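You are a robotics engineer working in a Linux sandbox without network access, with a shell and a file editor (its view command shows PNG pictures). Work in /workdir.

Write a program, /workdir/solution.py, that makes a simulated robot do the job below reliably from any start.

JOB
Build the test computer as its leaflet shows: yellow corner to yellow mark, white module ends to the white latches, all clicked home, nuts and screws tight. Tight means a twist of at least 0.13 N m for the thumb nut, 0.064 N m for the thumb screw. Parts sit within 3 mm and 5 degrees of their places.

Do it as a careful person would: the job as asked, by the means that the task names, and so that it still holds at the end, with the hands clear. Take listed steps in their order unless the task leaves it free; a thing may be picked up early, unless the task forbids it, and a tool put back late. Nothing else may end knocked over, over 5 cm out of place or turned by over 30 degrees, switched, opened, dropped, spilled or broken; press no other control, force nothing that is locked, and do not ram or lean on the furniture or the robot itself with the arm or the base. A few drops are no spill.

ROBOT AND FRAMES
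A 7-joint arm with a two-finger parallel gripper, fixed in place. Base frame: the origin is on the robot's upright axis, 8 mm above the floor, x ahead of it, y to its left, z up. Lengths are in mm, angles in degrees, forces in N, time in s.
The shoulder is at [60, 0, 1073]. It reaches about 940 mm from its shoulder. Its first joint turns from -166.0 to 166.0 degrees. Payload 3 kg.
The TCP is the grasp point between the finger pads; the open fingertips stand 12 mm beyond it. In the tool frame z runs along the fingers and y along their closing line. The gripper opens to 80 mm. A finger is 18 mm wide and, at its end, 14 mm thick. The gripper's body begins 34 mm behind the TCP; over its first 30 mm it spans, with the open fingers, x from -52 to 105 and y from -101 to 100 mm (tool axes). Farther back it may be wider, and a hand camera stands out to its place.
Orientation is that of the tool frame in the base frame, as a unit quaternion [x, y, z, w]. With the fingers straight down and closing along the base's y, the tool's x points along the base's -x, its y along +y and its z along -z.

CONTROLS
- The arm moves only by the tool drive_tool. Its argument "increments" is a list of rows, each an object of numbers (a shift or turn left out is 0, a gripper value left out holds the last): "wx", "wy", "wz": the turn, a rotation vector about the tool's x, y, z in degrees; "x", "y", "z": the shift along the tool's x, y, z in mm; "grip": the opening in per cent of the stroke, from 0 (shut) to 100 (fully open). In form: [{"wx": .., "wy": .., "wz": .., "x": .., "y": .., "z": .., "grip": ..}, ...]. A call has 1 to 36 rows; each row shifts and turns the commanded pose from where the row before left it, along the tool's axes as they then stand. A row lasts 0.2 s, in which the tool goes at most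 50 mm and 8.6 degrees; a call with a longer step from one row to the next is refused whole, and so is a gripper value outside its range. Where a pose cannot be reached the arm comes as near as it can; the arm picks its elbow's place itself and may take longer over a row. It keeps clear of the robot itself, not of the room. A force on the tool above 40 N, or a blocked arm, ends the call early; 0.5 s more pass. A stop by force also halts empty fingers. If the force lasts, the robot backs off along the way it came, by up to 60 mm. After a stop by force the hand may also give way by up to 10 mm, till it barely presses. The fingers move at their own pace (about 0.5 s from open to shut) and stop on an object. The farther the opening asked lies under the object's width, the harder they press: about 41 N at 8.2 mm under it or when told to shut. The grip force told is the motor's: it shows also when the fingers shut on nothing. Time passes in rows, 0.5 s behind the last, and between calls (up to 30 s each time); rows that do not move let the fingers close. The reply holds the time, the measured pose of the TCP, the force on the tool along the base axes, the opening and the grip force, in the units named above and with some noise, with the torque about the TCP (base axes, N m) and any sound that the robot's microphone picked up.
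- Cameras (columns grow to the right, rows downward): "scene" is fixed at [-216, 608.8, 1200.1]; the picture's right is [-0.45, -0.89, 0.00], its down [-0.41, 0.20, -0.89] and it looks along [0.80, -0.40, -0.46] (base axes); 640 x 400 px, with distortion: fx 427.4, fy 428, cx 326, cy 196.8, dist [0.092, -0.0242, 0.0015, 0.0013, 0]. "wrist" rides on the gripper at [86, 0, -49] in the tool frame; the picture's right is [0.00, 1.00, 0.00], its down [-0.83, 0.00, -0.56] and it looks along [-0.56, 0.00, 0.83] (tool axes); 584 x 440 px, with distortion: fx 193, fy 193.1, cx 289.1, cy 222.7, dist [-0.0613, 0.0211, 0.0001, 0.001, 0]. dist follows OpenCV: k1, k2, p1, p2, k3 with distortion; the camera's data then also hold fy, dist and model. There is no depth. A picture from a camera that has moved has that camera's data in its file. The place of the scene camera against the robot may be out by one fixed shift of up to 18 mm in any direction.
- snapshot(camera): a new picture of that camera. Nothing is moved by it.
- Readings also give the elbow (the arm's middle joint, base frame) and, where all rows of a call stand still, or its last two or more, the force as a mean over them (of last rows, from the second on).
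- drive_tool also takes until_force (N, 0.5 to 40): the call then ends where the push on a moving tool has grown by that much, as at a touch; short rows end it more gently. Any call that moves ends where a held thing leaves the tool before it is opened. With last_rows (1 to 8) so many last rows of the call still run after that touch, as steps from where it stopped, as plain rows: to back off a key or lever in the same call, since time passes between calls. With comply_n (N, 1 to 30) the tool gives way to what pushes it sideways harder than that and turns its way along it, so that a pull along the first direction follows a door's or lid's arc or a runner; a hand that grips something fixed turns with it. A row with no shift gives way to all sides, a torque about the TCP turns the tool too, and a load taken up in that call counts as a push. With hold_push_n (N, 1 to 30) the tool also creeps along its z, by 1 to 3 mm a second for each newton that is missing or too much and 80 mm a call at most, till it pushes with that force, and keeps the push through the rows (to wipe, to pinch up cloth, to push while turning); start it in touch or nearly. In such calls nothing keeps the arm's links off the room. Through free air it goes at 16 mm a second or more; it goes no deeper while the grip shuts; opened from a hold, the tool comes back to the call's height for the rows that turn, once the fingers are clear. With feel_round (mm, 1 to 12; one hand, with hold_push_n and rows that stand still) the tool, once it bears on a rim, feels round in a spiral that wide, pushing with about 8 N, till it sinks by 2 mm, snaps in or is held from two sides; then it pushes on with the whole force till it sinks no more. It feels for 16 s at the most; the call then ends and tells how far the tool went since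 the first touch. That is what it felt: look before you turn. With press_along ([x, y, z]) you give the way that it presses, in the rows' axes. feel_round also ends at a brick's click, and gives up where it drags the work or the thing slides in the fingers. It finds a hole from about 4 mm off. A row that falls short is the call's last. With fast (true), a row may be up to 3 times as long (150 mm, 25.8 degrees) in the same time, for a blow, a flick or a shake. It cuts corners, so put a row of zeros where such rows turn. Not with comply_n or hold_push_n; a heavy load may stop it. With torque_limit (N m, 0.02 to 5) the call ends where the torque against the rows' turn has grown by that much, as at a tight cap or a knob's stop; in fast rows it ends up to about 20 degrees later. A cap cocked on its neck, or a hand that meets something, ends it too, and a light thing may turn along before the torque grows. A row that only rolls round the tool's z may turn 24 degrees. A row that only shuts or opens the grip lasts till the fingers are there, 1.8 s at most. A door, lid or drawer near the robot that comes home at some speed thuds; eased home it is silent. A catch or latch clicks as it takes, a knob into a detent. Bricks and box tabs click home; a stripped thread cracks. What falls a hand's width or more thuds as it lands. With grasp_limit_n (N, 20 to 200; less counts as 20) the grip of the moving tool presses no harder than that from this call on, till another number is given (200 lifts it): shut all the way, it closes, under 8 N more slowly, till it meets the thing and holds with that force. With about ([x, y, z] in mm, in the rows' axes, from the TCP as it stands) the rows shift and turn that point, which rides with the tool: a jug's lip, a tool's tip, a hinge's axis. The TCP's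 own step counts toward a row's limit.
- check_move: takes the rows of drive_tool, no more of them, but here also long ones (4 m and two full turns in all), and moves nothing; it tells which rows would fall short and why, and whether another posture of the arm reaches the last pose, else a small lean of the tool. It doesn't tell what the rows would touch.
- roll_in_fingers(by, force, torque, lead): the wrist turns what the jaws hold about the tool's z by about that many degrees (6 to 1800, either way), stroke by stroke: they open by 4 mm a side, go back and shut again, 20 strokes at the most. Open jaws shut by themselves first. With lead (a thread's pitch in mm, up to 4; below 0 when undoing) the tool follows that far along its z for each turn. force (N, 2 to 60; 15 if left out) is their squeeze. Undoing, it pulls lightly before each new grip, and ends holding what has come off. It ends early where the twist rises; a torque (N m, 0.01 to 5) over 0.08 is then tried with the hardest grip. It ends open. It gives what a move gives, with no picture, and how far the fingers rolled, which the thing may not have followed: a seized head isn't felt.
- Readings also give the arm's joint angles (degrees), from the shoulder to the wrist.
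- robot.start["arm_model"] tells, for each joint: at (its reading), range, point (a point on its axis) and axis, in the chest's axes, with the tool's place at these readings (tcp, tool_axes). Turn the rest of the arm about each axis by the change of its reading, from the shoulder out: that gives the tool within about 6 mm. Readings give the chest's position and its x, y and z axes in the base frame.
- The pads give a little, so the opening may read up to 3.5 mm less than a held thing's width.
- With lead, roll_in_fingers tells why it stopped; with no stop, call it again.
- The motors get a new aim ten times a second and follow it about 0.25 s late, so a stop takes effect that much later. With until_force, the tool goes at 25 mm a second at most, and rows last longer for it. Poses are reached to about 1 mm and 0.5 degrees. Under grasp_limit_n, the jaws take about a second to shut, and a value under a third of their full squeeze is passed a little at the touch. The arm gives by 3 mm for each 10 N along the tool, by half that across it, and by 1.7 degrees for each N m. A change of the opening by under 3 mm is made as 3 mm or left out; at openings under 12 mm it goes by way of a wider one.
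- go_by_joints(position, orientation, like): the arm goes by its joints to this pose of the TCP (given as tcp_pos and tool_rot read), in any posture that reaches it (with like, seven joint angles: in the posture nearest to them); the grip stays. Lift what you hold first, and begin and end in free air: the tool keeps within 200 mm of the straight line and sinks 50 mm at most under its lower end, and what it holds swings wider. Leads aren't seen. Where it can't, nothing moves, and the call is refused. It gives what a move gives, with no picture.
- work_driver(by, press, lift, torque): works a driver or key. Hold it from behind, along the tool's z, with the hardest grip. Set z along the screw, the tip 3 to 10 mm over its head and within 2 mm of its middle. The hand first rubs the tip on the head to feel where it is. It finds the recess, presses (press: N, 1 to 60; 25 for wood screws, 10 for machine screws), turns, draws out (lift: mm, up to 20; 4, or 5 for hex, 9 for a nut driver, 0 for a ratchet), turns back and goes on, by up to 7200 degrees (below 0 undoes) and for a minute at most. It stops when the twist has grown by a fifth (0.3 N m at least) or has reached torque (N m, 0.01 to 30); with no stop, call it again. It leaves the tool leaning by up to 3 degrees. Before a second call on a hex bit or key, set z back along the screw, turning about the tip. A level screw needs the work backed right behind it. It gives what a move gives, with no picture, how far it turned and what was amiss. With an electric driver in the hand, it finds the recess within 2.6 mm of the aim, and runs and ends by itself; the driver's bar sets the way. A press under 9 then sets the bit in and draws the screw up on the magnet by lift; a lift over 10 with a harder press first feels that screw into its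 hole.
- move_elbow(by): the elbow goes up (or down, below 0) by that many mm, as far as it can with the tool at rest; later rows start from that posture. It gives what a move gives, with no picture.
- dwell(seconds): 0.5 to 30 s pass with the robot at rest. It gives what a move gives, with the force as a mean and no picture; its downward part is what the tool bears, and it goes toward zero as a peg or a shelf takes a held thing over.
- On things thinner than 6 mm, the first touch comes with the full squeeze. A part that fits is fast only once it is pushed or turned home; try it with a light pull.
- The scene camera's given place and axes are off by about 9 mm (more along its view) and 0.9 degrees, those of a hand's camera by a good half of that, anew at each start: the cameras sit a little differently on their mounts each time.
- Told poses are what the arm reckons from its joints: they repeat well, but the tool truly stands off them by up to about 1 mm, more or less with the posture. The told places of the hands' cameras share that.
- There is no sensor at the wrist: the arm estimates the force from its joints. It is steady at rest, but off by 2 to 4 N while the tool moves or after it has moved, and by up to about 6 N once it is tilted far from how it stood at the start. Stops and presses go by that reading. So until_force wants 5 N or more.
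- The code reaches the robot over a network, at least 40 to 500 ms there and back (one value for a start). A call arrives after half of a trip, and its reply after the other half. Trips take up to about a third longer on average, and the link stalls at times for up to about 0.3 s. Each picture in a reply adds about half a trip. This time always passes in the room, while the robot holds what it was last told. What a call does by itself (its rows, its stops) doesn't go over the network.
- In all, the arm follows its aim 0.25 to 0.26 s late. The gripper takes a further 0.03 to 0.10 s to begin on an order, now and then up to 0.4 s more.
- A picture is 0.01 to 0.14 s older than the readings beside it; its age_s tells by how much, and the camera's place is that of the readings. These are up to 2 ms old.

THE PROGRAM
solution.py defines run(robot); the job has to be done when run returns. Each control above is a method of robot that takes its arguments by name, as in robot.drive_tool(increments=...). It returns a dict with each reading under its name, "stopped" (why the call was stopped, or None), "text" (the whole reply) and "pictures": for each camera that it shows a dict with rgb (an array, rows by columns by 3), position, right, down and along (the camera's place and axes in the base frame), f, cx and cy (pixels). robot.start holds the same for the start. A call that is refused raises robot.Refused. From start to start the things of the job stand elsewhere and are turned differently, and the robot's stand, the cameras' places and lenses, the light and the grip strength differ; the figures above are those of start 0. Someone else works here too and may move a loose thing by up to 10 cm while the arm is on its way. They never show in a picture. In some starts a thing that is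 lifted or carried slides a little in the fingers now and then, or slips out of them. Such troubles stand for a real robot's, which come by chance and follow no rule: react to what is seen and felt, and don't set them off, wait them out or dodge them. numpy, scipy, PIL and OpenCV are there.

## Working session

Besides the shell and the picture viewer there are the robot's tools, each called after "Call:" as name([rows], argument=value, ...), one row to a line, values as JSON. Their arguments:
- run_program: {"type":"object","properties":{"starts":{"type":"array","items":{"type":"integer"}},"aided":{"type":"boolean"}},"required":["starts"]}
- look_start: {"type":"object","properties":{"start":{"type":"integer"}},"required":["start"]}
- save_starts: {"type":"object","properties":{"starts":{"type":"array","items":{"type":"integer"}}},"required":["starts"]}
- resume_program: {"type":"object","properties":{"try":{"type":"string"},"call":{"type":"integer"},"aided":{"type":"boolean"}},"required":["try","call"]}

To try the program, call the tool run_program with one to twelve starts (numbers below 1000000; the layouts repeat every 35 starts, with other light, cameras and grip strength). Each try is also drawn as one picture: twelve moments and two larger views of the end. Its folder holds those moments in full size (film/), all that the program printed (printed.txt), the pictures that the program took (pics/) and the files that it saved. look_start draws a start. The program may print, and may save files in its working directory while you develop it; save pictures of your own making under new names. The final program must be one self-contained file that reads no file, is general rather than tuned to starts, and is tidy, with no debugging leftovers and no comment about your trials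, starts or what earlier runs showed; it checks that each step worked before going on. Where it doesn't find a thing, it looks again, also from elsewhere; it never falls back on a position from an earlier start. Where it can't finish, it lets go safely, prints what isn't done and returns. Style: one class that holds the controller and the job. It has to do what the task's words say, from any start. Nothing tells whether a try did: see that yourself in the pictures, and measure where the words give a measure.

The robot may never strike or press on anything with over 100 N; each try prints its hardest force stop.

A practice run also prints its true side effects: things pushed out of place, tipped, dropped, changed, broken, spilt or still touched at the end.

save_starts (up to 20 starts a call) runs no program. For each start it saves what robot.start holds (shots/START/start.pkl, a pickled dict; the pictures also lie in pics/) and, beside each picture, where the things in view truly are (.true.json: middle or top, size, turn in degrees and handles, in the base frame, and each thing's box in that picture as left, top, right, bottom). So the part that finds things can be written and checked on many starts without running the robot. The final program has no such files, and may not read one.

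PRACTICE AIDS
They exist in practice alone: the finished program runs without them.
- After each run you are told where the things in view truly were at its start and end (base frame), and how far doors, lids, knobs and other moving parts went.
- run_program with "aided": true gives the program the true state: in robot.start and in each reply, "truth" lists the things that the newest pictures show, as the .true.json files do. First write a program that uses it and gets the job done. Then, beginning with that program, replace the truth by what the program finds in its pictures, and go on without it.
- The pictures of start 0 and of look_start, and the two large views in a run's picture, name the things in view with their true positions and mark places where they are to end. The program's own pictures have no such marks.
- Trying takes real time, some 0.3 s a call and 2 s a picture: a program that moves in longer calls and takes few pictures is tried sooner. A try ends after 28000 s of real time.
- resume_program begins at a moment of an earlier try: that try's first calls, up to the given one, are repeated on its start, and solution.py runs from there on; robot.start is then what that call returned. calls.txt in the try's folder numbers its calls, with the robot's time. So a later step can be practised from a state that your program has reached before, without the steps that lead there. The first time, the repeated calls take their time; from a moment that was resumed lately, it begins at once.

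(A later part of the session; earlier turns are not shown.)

Call:
run_program(starts=[105,49,58,62,65,74,45,52,60], aided=true)

```text
start 105: the program ran to its end; ended at 3008 s after 1454 calls; force stops 0; side effects: none; picture: runs/035_start105/film.png
truly, at the start (base frame, mm): processor middle [530.0, 195.0, 759.0], turned -21.0 degrees; heat sink middle [736.0, 142.0, 764.0], turned -171.0 degrees; thumb nut middle [418.0, 189.0, 752.0], turned -160.0 degrees; thumb nut middle [812.0, 214.0, 752.0], turned 80.0 degrees; cooler fan middle [673.0, 1.0, 751.0], turned 96.0 degrees; long memory module middle [677.0, 343.0, 768.0], turned -45.0 degrees; long memory module middle [696.0, 325.0, 768.0], turned -45.0 degrees; long memory module middle [714.0, 307.0, 768.0], turned -45.0 degrees; long memory module middle [733.0, 288.0, 768.0], turned -45.0 degrees; graphics card middle [322.0, 677.0, 784.0], turned -50.0 degrees; network card middle [103.0, 545.0, 749.0], turned -67.0 degrees; sound card middle [269.0, 749.0, 784.0], turned -50.0 degrees; thumb screw middle [277.0, 552.0, 750.0], turned -49.0 degrees; thumb screw middle [486.0, 699.0, 750.0], turned -136.0 degrees; thumb screw middle [221.0, 478.0, 750.0], turned 177.0 degrees; boot stick middle [559.0, 103.0, 771.0], turned -49.0 degrees
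truly, at the end (base frame, mm): heat sink middle [472.0, 366.0, 794.0], turned 133.0 degrees; thumb nut middle [511.0, 401.0, 795.0], turned -20.0 degrees; thumb nut middle [435.0, 330.0, 795.0], turned -126.0 degrees; cooler fan middle [472.0, 366.0, 817.0], turned -47.0 degrees; long memory module middle [515.0, 320.0, 788.0], turned -47.0 degrees; long memory module middle [431.0, 411.0, 788.0], turned -47.0 degrees; long memory module middle [530.0, 304.0, 787.0], turned -47.0 degrees; long memory module middle [416.0, 427.0, 787.0], turned -47.0 degrees; graphics card middle [441.0, 494.0, 803.0], turned -47.0 degrees; network card middle [424.0, 529.0, 803.0], turned -47.0 degrees; sound card middle [393.0, 555.0, 803.0], turned -47.0 degrees; thumb screw middle [444.0, 602.0, 842.0], turned -20.0 degrees; thumb screw middle [498.0, 544.0, 842.0], turned -8.0 degrees; thumb screw middle [471.0, 573.0, 842.0], turned -26.0 degrees; boot stick middle [403.0, 301.0, 793.0], turned -47.0 degrees; mainboard test frame middle [446.0, 415.0, 790.0], turned -47.0 degrees

start 49: the program ran to its end; ended at 241 s after 198 calls; force stops 0; side effects: none; picture: runs/035_start49/film.png
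truly, at the start (base frame, mm): processor middle [559.0, -14.0, 747.0], turned -81.0 degrees; heat sink middle [872.0, 59.0, 753.0], turned 127.0 degrees; thumb nut middle [602.0, -70.0, 741.0], turned 109.0 degrees; thumb nut middle [557.0, -93.0, 741.0], turned 46.0 degrees; cooler fan middle [664.0, -207.0, 740.0], turned -6.0 degrees; long memory module middle [678.0, 69.0, 757.0], turned -66.0 degrees; long memory module middle [689.0, 45.0, 757.0], turned -66.0 degrees; long memory module middle [699.0, 22.0, 757.0], turned -66.0 degrees; long memory module middle [710.0, -2.0, 757.0], turned -66.0 degrees; graphics card middle [704.0, 264.0, 743.0], turned -82.0 degrees; network card middle [355.0, 480.0, 738.0], turned 105.0 degrees; sound card middle [471.0, 576.0, 773.0], turned -36.0 degrees; thumb screw middle [610.0, 451.0, 739.0], turned -18.0 degrees; thumb screw middle [626.0, 361.0, 739.0], turned -51.0 degrees; thumb screw middle [322.0, 340.0, 739.0], turned 10.0 degrees; boot stick middle [577.0, -146.0, 760.0], turned -74.0 degrees
truly, at the end (base frame, mm): processor middle [527.0, 118.0, 760.0], turned -71.0 degrees; heat sink middle [872.0, 59.0, 753.0], turned 127.0 degrees; thumb nut middle [602.0, -70.0, 741.0], turned 109.0 degrees; thumb nut middle [557.0, -93.0, 741.0], turned 46.0 degrees; cooler fan middle [664.0, -207.0, 740.0], turned -6.0 degrees; long memory module middle [678.0, 69.0, 757.0], turned -66.0 degrees; long memory module middle [689.0, 45.0, 757.0], turned -66.0 degrees; long memory module middle [699.0, 22.0, 757.0], turned -66.0 degrees; long memory module middle [710.0, -2.0, 757.0], turned -66.0 degrees; graphics card middle [704.0, 264.0, 743.0], turned -82.0 degrees; network card middle [355.0, 480.0,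 738.0], turned 105.0 degrees; sound card middle [471.0, 576.0, 773.0], turned -36.0 degrees; thumb screw middle [610.0, 451.0, 739.0], turned -18.0 degrees; thumb screw middle [626.0, 361.0, 739.0], turned -51.0 degrees; thumb screw middle [322.0, 340.0, 739.0], turned 10.0 degrees; boot stick middle [577.0, -146.0, 760.0], turned -74.0 degrees
Not finished (the processor was not found). Still to be fitted: processor, heat sink, thumb nut, thumb nut, cooler fan, memory module, memory module, memory module, memory module, sound card, network card, graphics card, thumb screw, thumb screw, thumb screw, boot stick.

start 58: the program ran to its end; ended at 376 s after 234 calls; force stops 0; side effects: none; picture: runs/035_start58/film.png
truly, at the start (base frame, mm): processor middle [579.0, 57.0, 758.0], turned -15.0 degrees; heat sink middle [903.0, 195.0, 763.0], turned -44.0 degrees; thumb nut middle [408.0, 152.0, 752.0], turned 112.0 degrees; thumb nut middle [673.0, 129.0, 752.0], turned -47.0 degrees; cooler fan middle [734.0, 67.0, 751.0], turned 57.0 degrees; long memory module middle [759.0, 278.0, 767.0], turned -42.0 degrees; long memory module middle [778.0, 260.0, 767.0], turned -42.0 degrees; long memory module middle [798.0, 243.0, 767.0], turned -42.0 degrees; long memory module middle [817.0, 225.0, 767.0], turned -42.0 degrees; graphics card middle [330.0, 555.0, 783.0], turned -11.0 degrees; network card middle [288.0, 574.0, 783.0], turned -11.0 degrees; sound card middle [243.0, 578.0, 783.0], turned -11.0 degrees; thumb screw middle [253.0, 436.0, 750.0], turned -60.0 degrees; thumb screw middle [505.0, 514.0, 750.0], turned 88.0 degrees; thumb screw middle [171.0, 369.0, 750.0], turned 94.0 degrees; boot stick middle [671.0,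 6.0, 770.0], turned -15.0 degrees
truly, at the end (base frame, mm): heat sink middle [520.0, 273.0, 793.0], turned -36.0 degrees; thumb nut middle [439.0, 152.0, 758.0], turned -105.0 degrees; thumb nut middle [673.0, 129.0, 752.0], turned -47.0 degrees; cooler fan middle [734.0, 67.0, 751.0], turned 57.0 degrees; long memory module middle [759.0, 278.0, 767.0], turned -42.0 degrees; long memory module middle [778.0, 260.0, 767.0], turned -42.0 degrees; long memory module middle [798.0, 243.0, 767.0], turned -42.0 degrees; long memory module middle [817.0, 225.0, 767.0], turned -42.0 degrees; graphics card middle [330.0, 555.0, 783.0], turned -11.0 degrees; network card middle [288.0, 574.0, 783.0], turned -11.0 degrees; sound card middle [243.0, 578.0, 783.0], turned -11.0 degrees; thumb screw middle [253.0, 436.0, 750.0], turned -60.0 degrees; thumb screw middle [505.0, 514.0, 750.0], turned 88.0 degrees; thumb screw middle [171.0, 369.0, 750.0], turned 94.0 degrees; boot stick middle [671.0, 6.0, 770.0], turned -15.0 degrees; processor rest middle [579.0, 57.0, 749.0], turned -15.0 degrees
Not finished (too many tries; last mishap: a pose is out of reach). Still to be fitted: thumb nut, thumb nut, cooler fan, memory module, memory module, memory module, memory module, sound card, network card, graphics card, thumb screw, thumb screw, thumb screw, boot stick.

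start 62: the program ran to its end; ended at 2735 s after 1242 calls; force stops 0; side effects: none; picture: runs/035_start62/film.png
truly, at the start (base frame, mm): processor middle [554.0, 61.0, 753.0], turned -33.0 degrees; heat sink middle [827.0, 34.0, 758.0], turned 98.0 degrees; thumb nut middle [633.0, -83.0, 747.0], turned -110.0 degrees; thumb nut middle [711.0, -135.0, 747.0], turned -29.0 degrees; cooler fan middle [643.0, 22.0, 746.0], turned 46.0 degrees; long memory module middle [744.0, 204.0, 763.0], turned -70.0 degrees; long memory module middle [753.0, 179.0, 763.0], turned -70.0 degrees; long memory module middle [762.0, 155.0, 763.0], turned -70.0 degrees; long memory module middle [770.0, 131.0, 763.0], turned -70.0 degrees; graphics card middle [547.0, 632.0, 778.0], turned -54.0 degrees; network card middle [623.0, 522.0, 744.0], turned -60.0 degrees; sound card middle [499.0, 708.0, 778.0], turned -54.0 degrees; thumb screw middle [434.0, 595.0, 745.0], turned 14.0 degrees; thumb screw middle [373.0, 467.0, 745.0], turned -71.0 degrees; thumb screw middle [355.0, 559.0, 745.0], turned -179.0 degrees; boot stick middle [620.0, 94.0, 765.0], turned -86.0 degrees
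truly, at the end (base frame, mm): heat sink middle [557.0, 282.0, 788.0], turned -57.0 degrees; thumb nut middle [514.0, 253.0, 790.0], turned 161.0 degrees; thumb nut middle [601.0, 310.0, 790.0], turned -175.0 degrees; cooler fan middle [557.0, 282.0, 812.0], turned -57.0 degrees; long memory module middle [523.0, 333.0, 782.0], turned -57.0 degrees; long memory module middle [511.0, 351.0, 782.0], turned -57.0 degrees; long memory module middle [603.0, 211.0, 782.0], turned -57.0 degrees; long memory module middle [592.0, 229.0, 782.0], turned -57.0 degrees; graphics card middle [548.0, 413.0, 797.0], turned -57.0 degrees; network card middle [537.0, 450.0, 797.0], turned -57.0 degrees; sound card middle [510.0, 481.0, 797.0], turned -57.0 degrees; thumb screw middle [613.0, 452.0, 837.0], turned -74.0 degrees; thumb screw middle [569.0, 519.0, 837.0], turned -24.0 degrees; thumb screw middle [591.0, 486.0, 837.0], turned -40.0 degrees; boot stick middle [478.0, 229.0, 787.0], turned 123.0 degrees; mainboard test frame middle [539.0, 335.0, 784.0], turned -57.0 degrees
truly, parts that move: mailer right inner wall turns from 90 (shut) to 0 (open) degrees: -0 at the start, -0 to -0 on the way, -0 at the end

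start 65: the program ran to its end; ended at 3835 s after 1556 calls; force stops 0; side effects: none; picture: runs/035_start65/film.png
truly, at the start (base frame, mm): processor middle [424.0, 168.0, 763.0], turned -32.0 degrees; heat sink middle [674.0, 187.0, 768.0], turned -120.0 degrees; thumb nut middle [278.0, 240.0, 757.0], turned 136.0 degrees; thumb nut middle [664.0, 456.0, 757.0], turned -5.0 degrees; cooler fan middle [657.0, 58.0, 756.0], turned 10.0 degrees; long memory module middle [521.0, 293.0, 772.0], turned -25.0 degrees; long memory module middle [544.0, 282.0, 772.0], turned -25.0 degrees; long memory module middle [568.0, 271.0, 772.0], turned -25.0 degrees; long memory module middle [592.0, 261.0, 772.0], turned -25.0 degrees; graphics card middle [183.0, 569.0, 763.0], turned 147.0 degrees; network card middle [331.0, 643.0, 753.0], turned 152.0 degrees; sound card middle [189.0, 709.0, 759.0], turned 54.0 degrees; thumb screw middle [61.0, 391.0, 755.0], turned -112.0 degrees; thumb screw middle [30.0, 541.0, 755.0], turned 5.0 degrees; thumb screw middle [-111.0, 570.0, 755.0], turned 173.0 degrees; boot stick middle [519.0, 106.0, 775.0], turned -23.0 degrees
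truly, at the end (base frame, mm): heat sink middle [372.0, 365.0, 798.0], turned -34.0 degrees; thumb nut middle [400.0, 409.0, 799.0], turned 56.0 degrees; thumb nut middle [342.0, 322.0, 799.0], turned 112.0 degrees; cooler fan middle [372.0, 365.0, 821.0], turned 147.0 degrees; long memory module middle [422.0, 331.0, 792.0], turned -34.0 degrees; long memory module middle [301.0, 412.0, 791.0], turned -34.0 degrees; long memory module middle [441.0, 319.0, 791.0], turned -34.0 degrees; long memory module middle [319.0, 400.0, 792.0], turned -34.0 degrees; graphics card middle [310.0, 484.0, 807.0], turned -34.0 degrees; network card middle [285.0, 513.0, 807.0], turned -33.0 degrees; sound card middle [249.0, 531.0, 807.0], turned -33.0 degrees; thumb screw middle [288.0, 589.0, 846.0], turned 36.0 degrees; thumb screw middle [354.0, 545.0, 846.0], turned -14.0 degrees; thumb screw middle [321.0, 567.0, 846.0], turned 34.0 degrees; boot stick middle [318.0, 287.0, 797.0], turned -34.0 degrees; mainboard test frame middle [333.0, 408.0, 794.0], turned -34.0 degrees
truly, parts that move: mailer right inner wall turns from 90 (shut) to 0 (open) degrees: -0 at the start, -0 to -0 on the way, -0 at the end

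start 74: the program ran to its end; ended at 277 s after 176 calls; force stops 0; side effects: none; picture: runs/035_start74/film.png
truly, at the start (base frame, mm): processor middle [458.0, 265.0, 754.0], turned -4.0 degrees; heat sink middle [668.0, 411.0, 759.0], turned -105.0 degrees; thumb nut middle [510.0, 324.0, 748.0], turned 105.0 degrees; thumb nut middle [687.0, 249.0, 748.0], turned -154.0 degrees; cooler fan middle [611.0, 329.0, 747.0], turned -35.0 degrees; long memory module middle [487.0, 487.0, 764.0], turned -7.0 degrees; long memory module middle [513.0, 484.0, 764.0], turned -7.0 degrees; long memory module middle [539.0, 481.0, 764.0], turned -7.0 degrees; long memory module middle [565.0, 478.0, 764.0], turned -7.0 degrees; graphics card middle [37.0, 589.0, 779.0], turned -13.0 degrees; network card middle [83.0, 561.0, 750.0], turned -13.0 degrees; sound card middle [-49.0, 615.0, 779.0], turned -13.0 degrees; thumb screw middle [336.0, 662.0, 746.0], turned 105.0 degrees; thumb screw middle [162.0, 312.0, 746.0], turned 71.0 degrees; thumb screw middle [-137.0, 519.0, 746.0], turned 138.0 degrees; boot stick middle [570.0, 245.0, 766.0], turned 4.0 degrees
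truly, at the end (base frame, mm): processor middle [312.0, 440.0, 766.0], turned -13.0 degrees; heat sink middle [668.0, 411.0, 759.0], turned -105.0 degrees; thumb nut middle [510.0, 324.0, 748.0], turned 105.0 degrees; thumb nut middle [687.0, 249.0, 748.0], turned -154.0 degrees; cooler fan middle [611.0, 329.0, 747.0], turned -35.0 degrees; long memory module middle [487.0, 487.0, 764.0], turned -7.0 degrees; long memory module middle [513.0, 484.0, 764.0], turned -7.0 degrees; long memory module middle [539.0, 481.0, 764.0], turned -7.0 degrees; long memory module middle [565.0, 478.0, 764.0], turned -7.0 degrees; graphics card middle [37.0, 589.0, 779.0], turned -13.0 degrees; network card middle [83.0, 561.0, 750.0], turned -13.0 degrees; sound card middle [-49.0, 615.0, 779.0], turned -13.0 degrees; thumb screw middle [336.0, 662.0, 746.0], turned 105.0 degrees; thumb screw middle [162.0, 312.0, 746.0], turned 71.0 degrees; thumb screw middle [-137.0, 519.0, 746.0], turned 138.0 degrees; boot stick middle [570.0, 245.0, 766.0], turned 4.0 degrees
Not finished (the heat sink was not found). Still to be fitted: heat sink, thumb nut, thumb nut, cooler fan, memory module, memory module, memory module, memory module, sound card, network card, graphics card, thumb screw, thumb screw, thumb screw, boot stick.

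start 45: the program ran to its end; ended at 2687 s after 1209 calls; force stops 0; side effects: none; picture: runs/035_start45/film.png
truly, at the start (base frame, mm): processor middle [514.0, -87.0, 763.0], turned -73.0 degrees; heat sink middle [778.0, -121.0, 769.0], turned -124.0 degrees; thumb nut middle [666.0, -175.0, 757.0], turned 4.0 degrees; thumb nut middle [897.0, 37.0, 757.0], turned 13.0 degrees; cooler fan middle [623.0, -77.0, 756.0], turned -46.0 degrees; long memory module middle [696.0, 52.0, 773.0], turned -54.0 degrees; long memory module middle [711.0, 31.0, 773.0], turned -54.0 degrees; long memory module middle [726.0, 10.0, 773.0], turned -54.0 degrees; long memory module middle [742.0, -11.0, 773.0], turned -54.0 degrees; graphics card middle [424.0, 416.0, 789.0], turned -56.0 degrees; network card middle [408.0, 459.0, 789.0], turned -56.0 degrees; sound card middle [457.0, 565.0, 760.0], turned 2.0 degrees; thumb screw middle [518.0, 465.0, 755.0], turned 135.0 degrees; thumb screw middle [226.0, 323.0, 755.0], turned 36.0 degrees; thumb screw middle [322.0, 389.0, 755.0], turned -145.0 degrees; boot stick middle [543.0, -164.0, 776.0], turned -46.0 degrees
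truly, at the end (base frame, mm): heat sink middle [524.0, 118.0, 798.0], turned 124.0 degrees; thumb nut middle [480.0, 90.0, 800.0], turned 85.0 degrees; cooler fan middle [524.0, 118.0, 822.0], turned -56.0 degrees; long memory module middle [476.0, 188.0, 792.0], turned -56.0 degrees; long memory module middle [488.0, 170.0, 792.0], turned -56.0 degrees; long memory module middle [570.0, 49.0, 792.0], turned -56.0 degrees; long memory module middle [558.0, 67.0, 792.0], turned -56.0 degrees; graphics card middle [512.0, 250.0, 808.0], turned -56.0 degrees; network card middle [500.0, 288.0, 808.0], turned -56.0 degrees; sound card middle [473.0, 318.0, 808.0], turned -56.0 degrees; thumb screw middle [531.0, 357.0, 847.0], turned 32.0 degrees; thumb screw middle [553.0, 324.0, 847.0], turned -30.0 degrees; thumb screw middle [487.0, 513.0, 761.0], turned -59.0 degrees; boot stick middle [543.0, -164.0, 776.0], turned -46.0 degrees; label middle [259.0, 574.0, 824.0], turned -56.0 degrees; card holder middle [388.0, 444.0, 758.0], turned -56.0 degrees
truly, parts that move: mailer right inner wall turns from 90 (shut) to 0 (open) degrees: -0 at the start, -0 to -0 on the way, -0 at the end; mailer right wall top turns from 90 (shut) to 0 (open) degrees: -0 at the start, -0 to -0 on the way, -0 at the end; mailer right front ear turns from 90 (shut) to 0 (open) degrees: -0 at the start, -0 to -0 on the way, -0 at the end
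Not finished (the thumb screw cannot be reached). Still to be fitted: thumb screw, boot stick.

start 52: the program ran to its end; ended at 3781 s after 1813 calls; force stops 0; side effects: none; picture: runs/035_start52/film.png
truly, at the start (base frame, mm): processor middle [598.0, 130.0, 756.0], turned -74.0 degrees; heat sink middle [824.0, 177.0, 761.0], turned -47.0 degrees; thumb nut middle [676.0, 484.0, 749.0], turned -65.0 degrees; thumb nut middle [837.0, 51.0, 749.0], turned 47.0 degrees; cooler fan middle [771.0, 14.0, 748.0], turned 4.0 degrees; long memory module middle [751.0, 323.0, 765.0], turned -48.0 degrees; long memory module middle [769.0, 303.0, 765.0], turned -48.0 degrees; long memory module middle [786.0, 284.0, 765.0], turned -48.0 degrees; long memory module middle [803.0, 264.0, 765.0], turned -48.0 degrees; graphics card middle [323.0, 724.0, 763.0], turned 127.0 degrees; network card middle [392.0, 685.0, 781.0], turned -53.0 degrees; sound card middle [365.0, 714.0, 781.0], turned -53.0 degrees; thumb screw middle [329.0, 573.0, 747.0], turned 39.0 degrees; thumb screw middle [193.0, 542.0, 747.0], turned 68.0 degrees; thumb screw middle [187.0, 641.0, 747.0], turned 64.0 degrees; boot stick middle [737.0, 102.0, 768.0], turned -78.0 degrees
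truly, at the end (base frame, mm): heat sink middle [535.0, 360.0, 790.0], turned -47.0 degrees; thumb nut middle [573.0, 394.0, 792.0], turned 49.0 degrees; thumb nut middle [497.0, 323.0, 792.0], turned -96.0 degrees; cooler fan middle [535.0, 360.0, 814.0], turned 133.0 degrees; long memory module middle [477.0, 420.0, 784.0], turned -47.0 degrees; long memory module middle [492.0, 404.0, 784.0], turned -47.0 degrees; long memory module middle [577.0, 313.0, 784.0], turned -47.0 degrees; long memory module middle [592.0, 297.0, 784.0], turned -47.0 degrees; graphics card middle [502.0, 487.0, 800.0], turned -47.0 degrees; network card middle [484.0, 522.0, 800.0], turned -46.0 degrees; sound card middle [454.0, 547.0, 800.0], turned -47.0 degrees; thumb screw middle [559.0, 537.0, 839.0], turned -22.0 degrees; thumb screw middle [504.0, 595.0, 839.0], turned 19.0 degrees; thumb screw middle [532.0, 566.0, 839.0], turned -110.0 degrees; boot stick middle [489.0, 267.0, 771.0], turned 47.0 degrees; mainboard test frame middle [507.0, 408.0, 787.0], turned -47.0 degrees
truly, parts that move: mailer right inner wall turns from 90 (shut) to 0 (open) degrees: -0 at the start, -0 to -0 on the way, -0 at the end
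Not finished (the boot stick cannot be reached). Still to be fitted: boot stick.

start 60: the program ran to its end; ended at 2844 s after 1224 calls; force stops 1, the hardest at 40 N; side effects: none; picture: runs/035_start60/film.png
truly, at the start (base frame, mm): processor middle [511.0, 278.0, 761.0], turned -29.0 degrees; heat sink middle [751.0, 309.0, 766.0], turned -19.0 degrees; thumb nut middle [593.0, 189.0, 755.0], turned -64.0 degrees; thumb nut middle [482.0, 177.0, 755.0], turned 132.0 degrees; cooler fan middle [728.0, 145.0, 754.0], turned -160.0 degrees; long memory module middle [591.0, 425.0, 771.0], turned -43.0 degrees; long memory module middle [610.0, 407.0, 771.0], turned -43.0 degrees; long memory module middle [629.0, 390.0, 771.0], turned -43.0 degrees; long memory module middle [648.0, 372.0, 771.0], turned -43.0 degrees; graphics card middle [211.0, 696.0, 786.0], turned -29.0 degrees; network card middle [177.0, 728.0, 786.0], turned -29.0 degrees; sound card middle [-60.0, 640.0, 752.0], turned -101.0 degrees; thumb screw middle [112.0, 473.0, 753.0], turned 126.0 degrees; thumb screw middle [186.0, 565.0, 753.0], turned -150.0 degrees; thumb screw middle [41.0, 499.0, 753.0], turned 121.0 degrees; boot stick middle [580.0, 271.0, 773.0], turned -39.0 degrees
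truly, at the end (base frame, mm): heat sink middle [397.0, 412.0, 796.0], turned 144.0 degrees; thumb nut middle [428.0, 454.0, 798.0], turned 24.0 degrees; thumb nut middle [368.0, 369.0, 798.0], turned -101.0 degrees; cooler fan middle [397.0, 412.0, 820.0], turned 144.0 degrees; long memory module middle [449.0, 376.0, 790.0], turned -36.0 degrees; long memory module middle [466.0, 363.0, 790.0], turned -36.0 degrees; long memory module middle [330.0, 460.0, 790.0], turned -36.0 degrees; long memory module middle [348.0, 448.0, 790.0], turned -36.0 degrees; graphics card middle [342.0, 531.0, 805.0], turned -36.0 degrees; network card middle [318.0, 562.0, 805.0], turned -36.0 degrees; sound card middle [282.0, 581.0, 805.0], turned -36.0 degrees; thumb screw middle [323.0, 638.0, 845.0], turned 22.0 degrees; thumb screw middle [388.0, 591.0, 845.0], turned 39.0 degrees; thumb screw middle [355.0, 614.0, 845.0], turned -4.0 degrees; boot stick middle [343.0, 335.0, 795.0], turned -36.0 degrees; mainboard test frame middle [362.0, 455.0, 792.0], turned -36.0 degrees
```

```bash
cd /workdir; ls; wc -l src/*.py; ls runs | tail -30
```

```text
bak
dev
pics
runs
shots
solution.py
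src
start0
v
   159 src/a_geom.py
   445 src/b_vision.py
   188 src/c_models.py
   157 src/d_finding.py
   166 src/d_grips.py
   216 src/e_arm.py
   295 src/f_sight.py
   145 src/f_think.py
   252 src/g_hand.py
   130 src/h_job.py
     2 src/z_run.py
  2155 total
028_start8
029_start8
030_start1
030_start2
030_start21
030_start23
030_start4
030_start6
030_start8
030_start9
031_start6
032_start6
033_start6
034_start36
034_start37
034_start38
034_start39
034_start40
034_start42
034_start44
034_start56
035_start105
035_start45
035_start49
035_start52
035_start58
035_start60
035_start62
035_start65
035_start74
```

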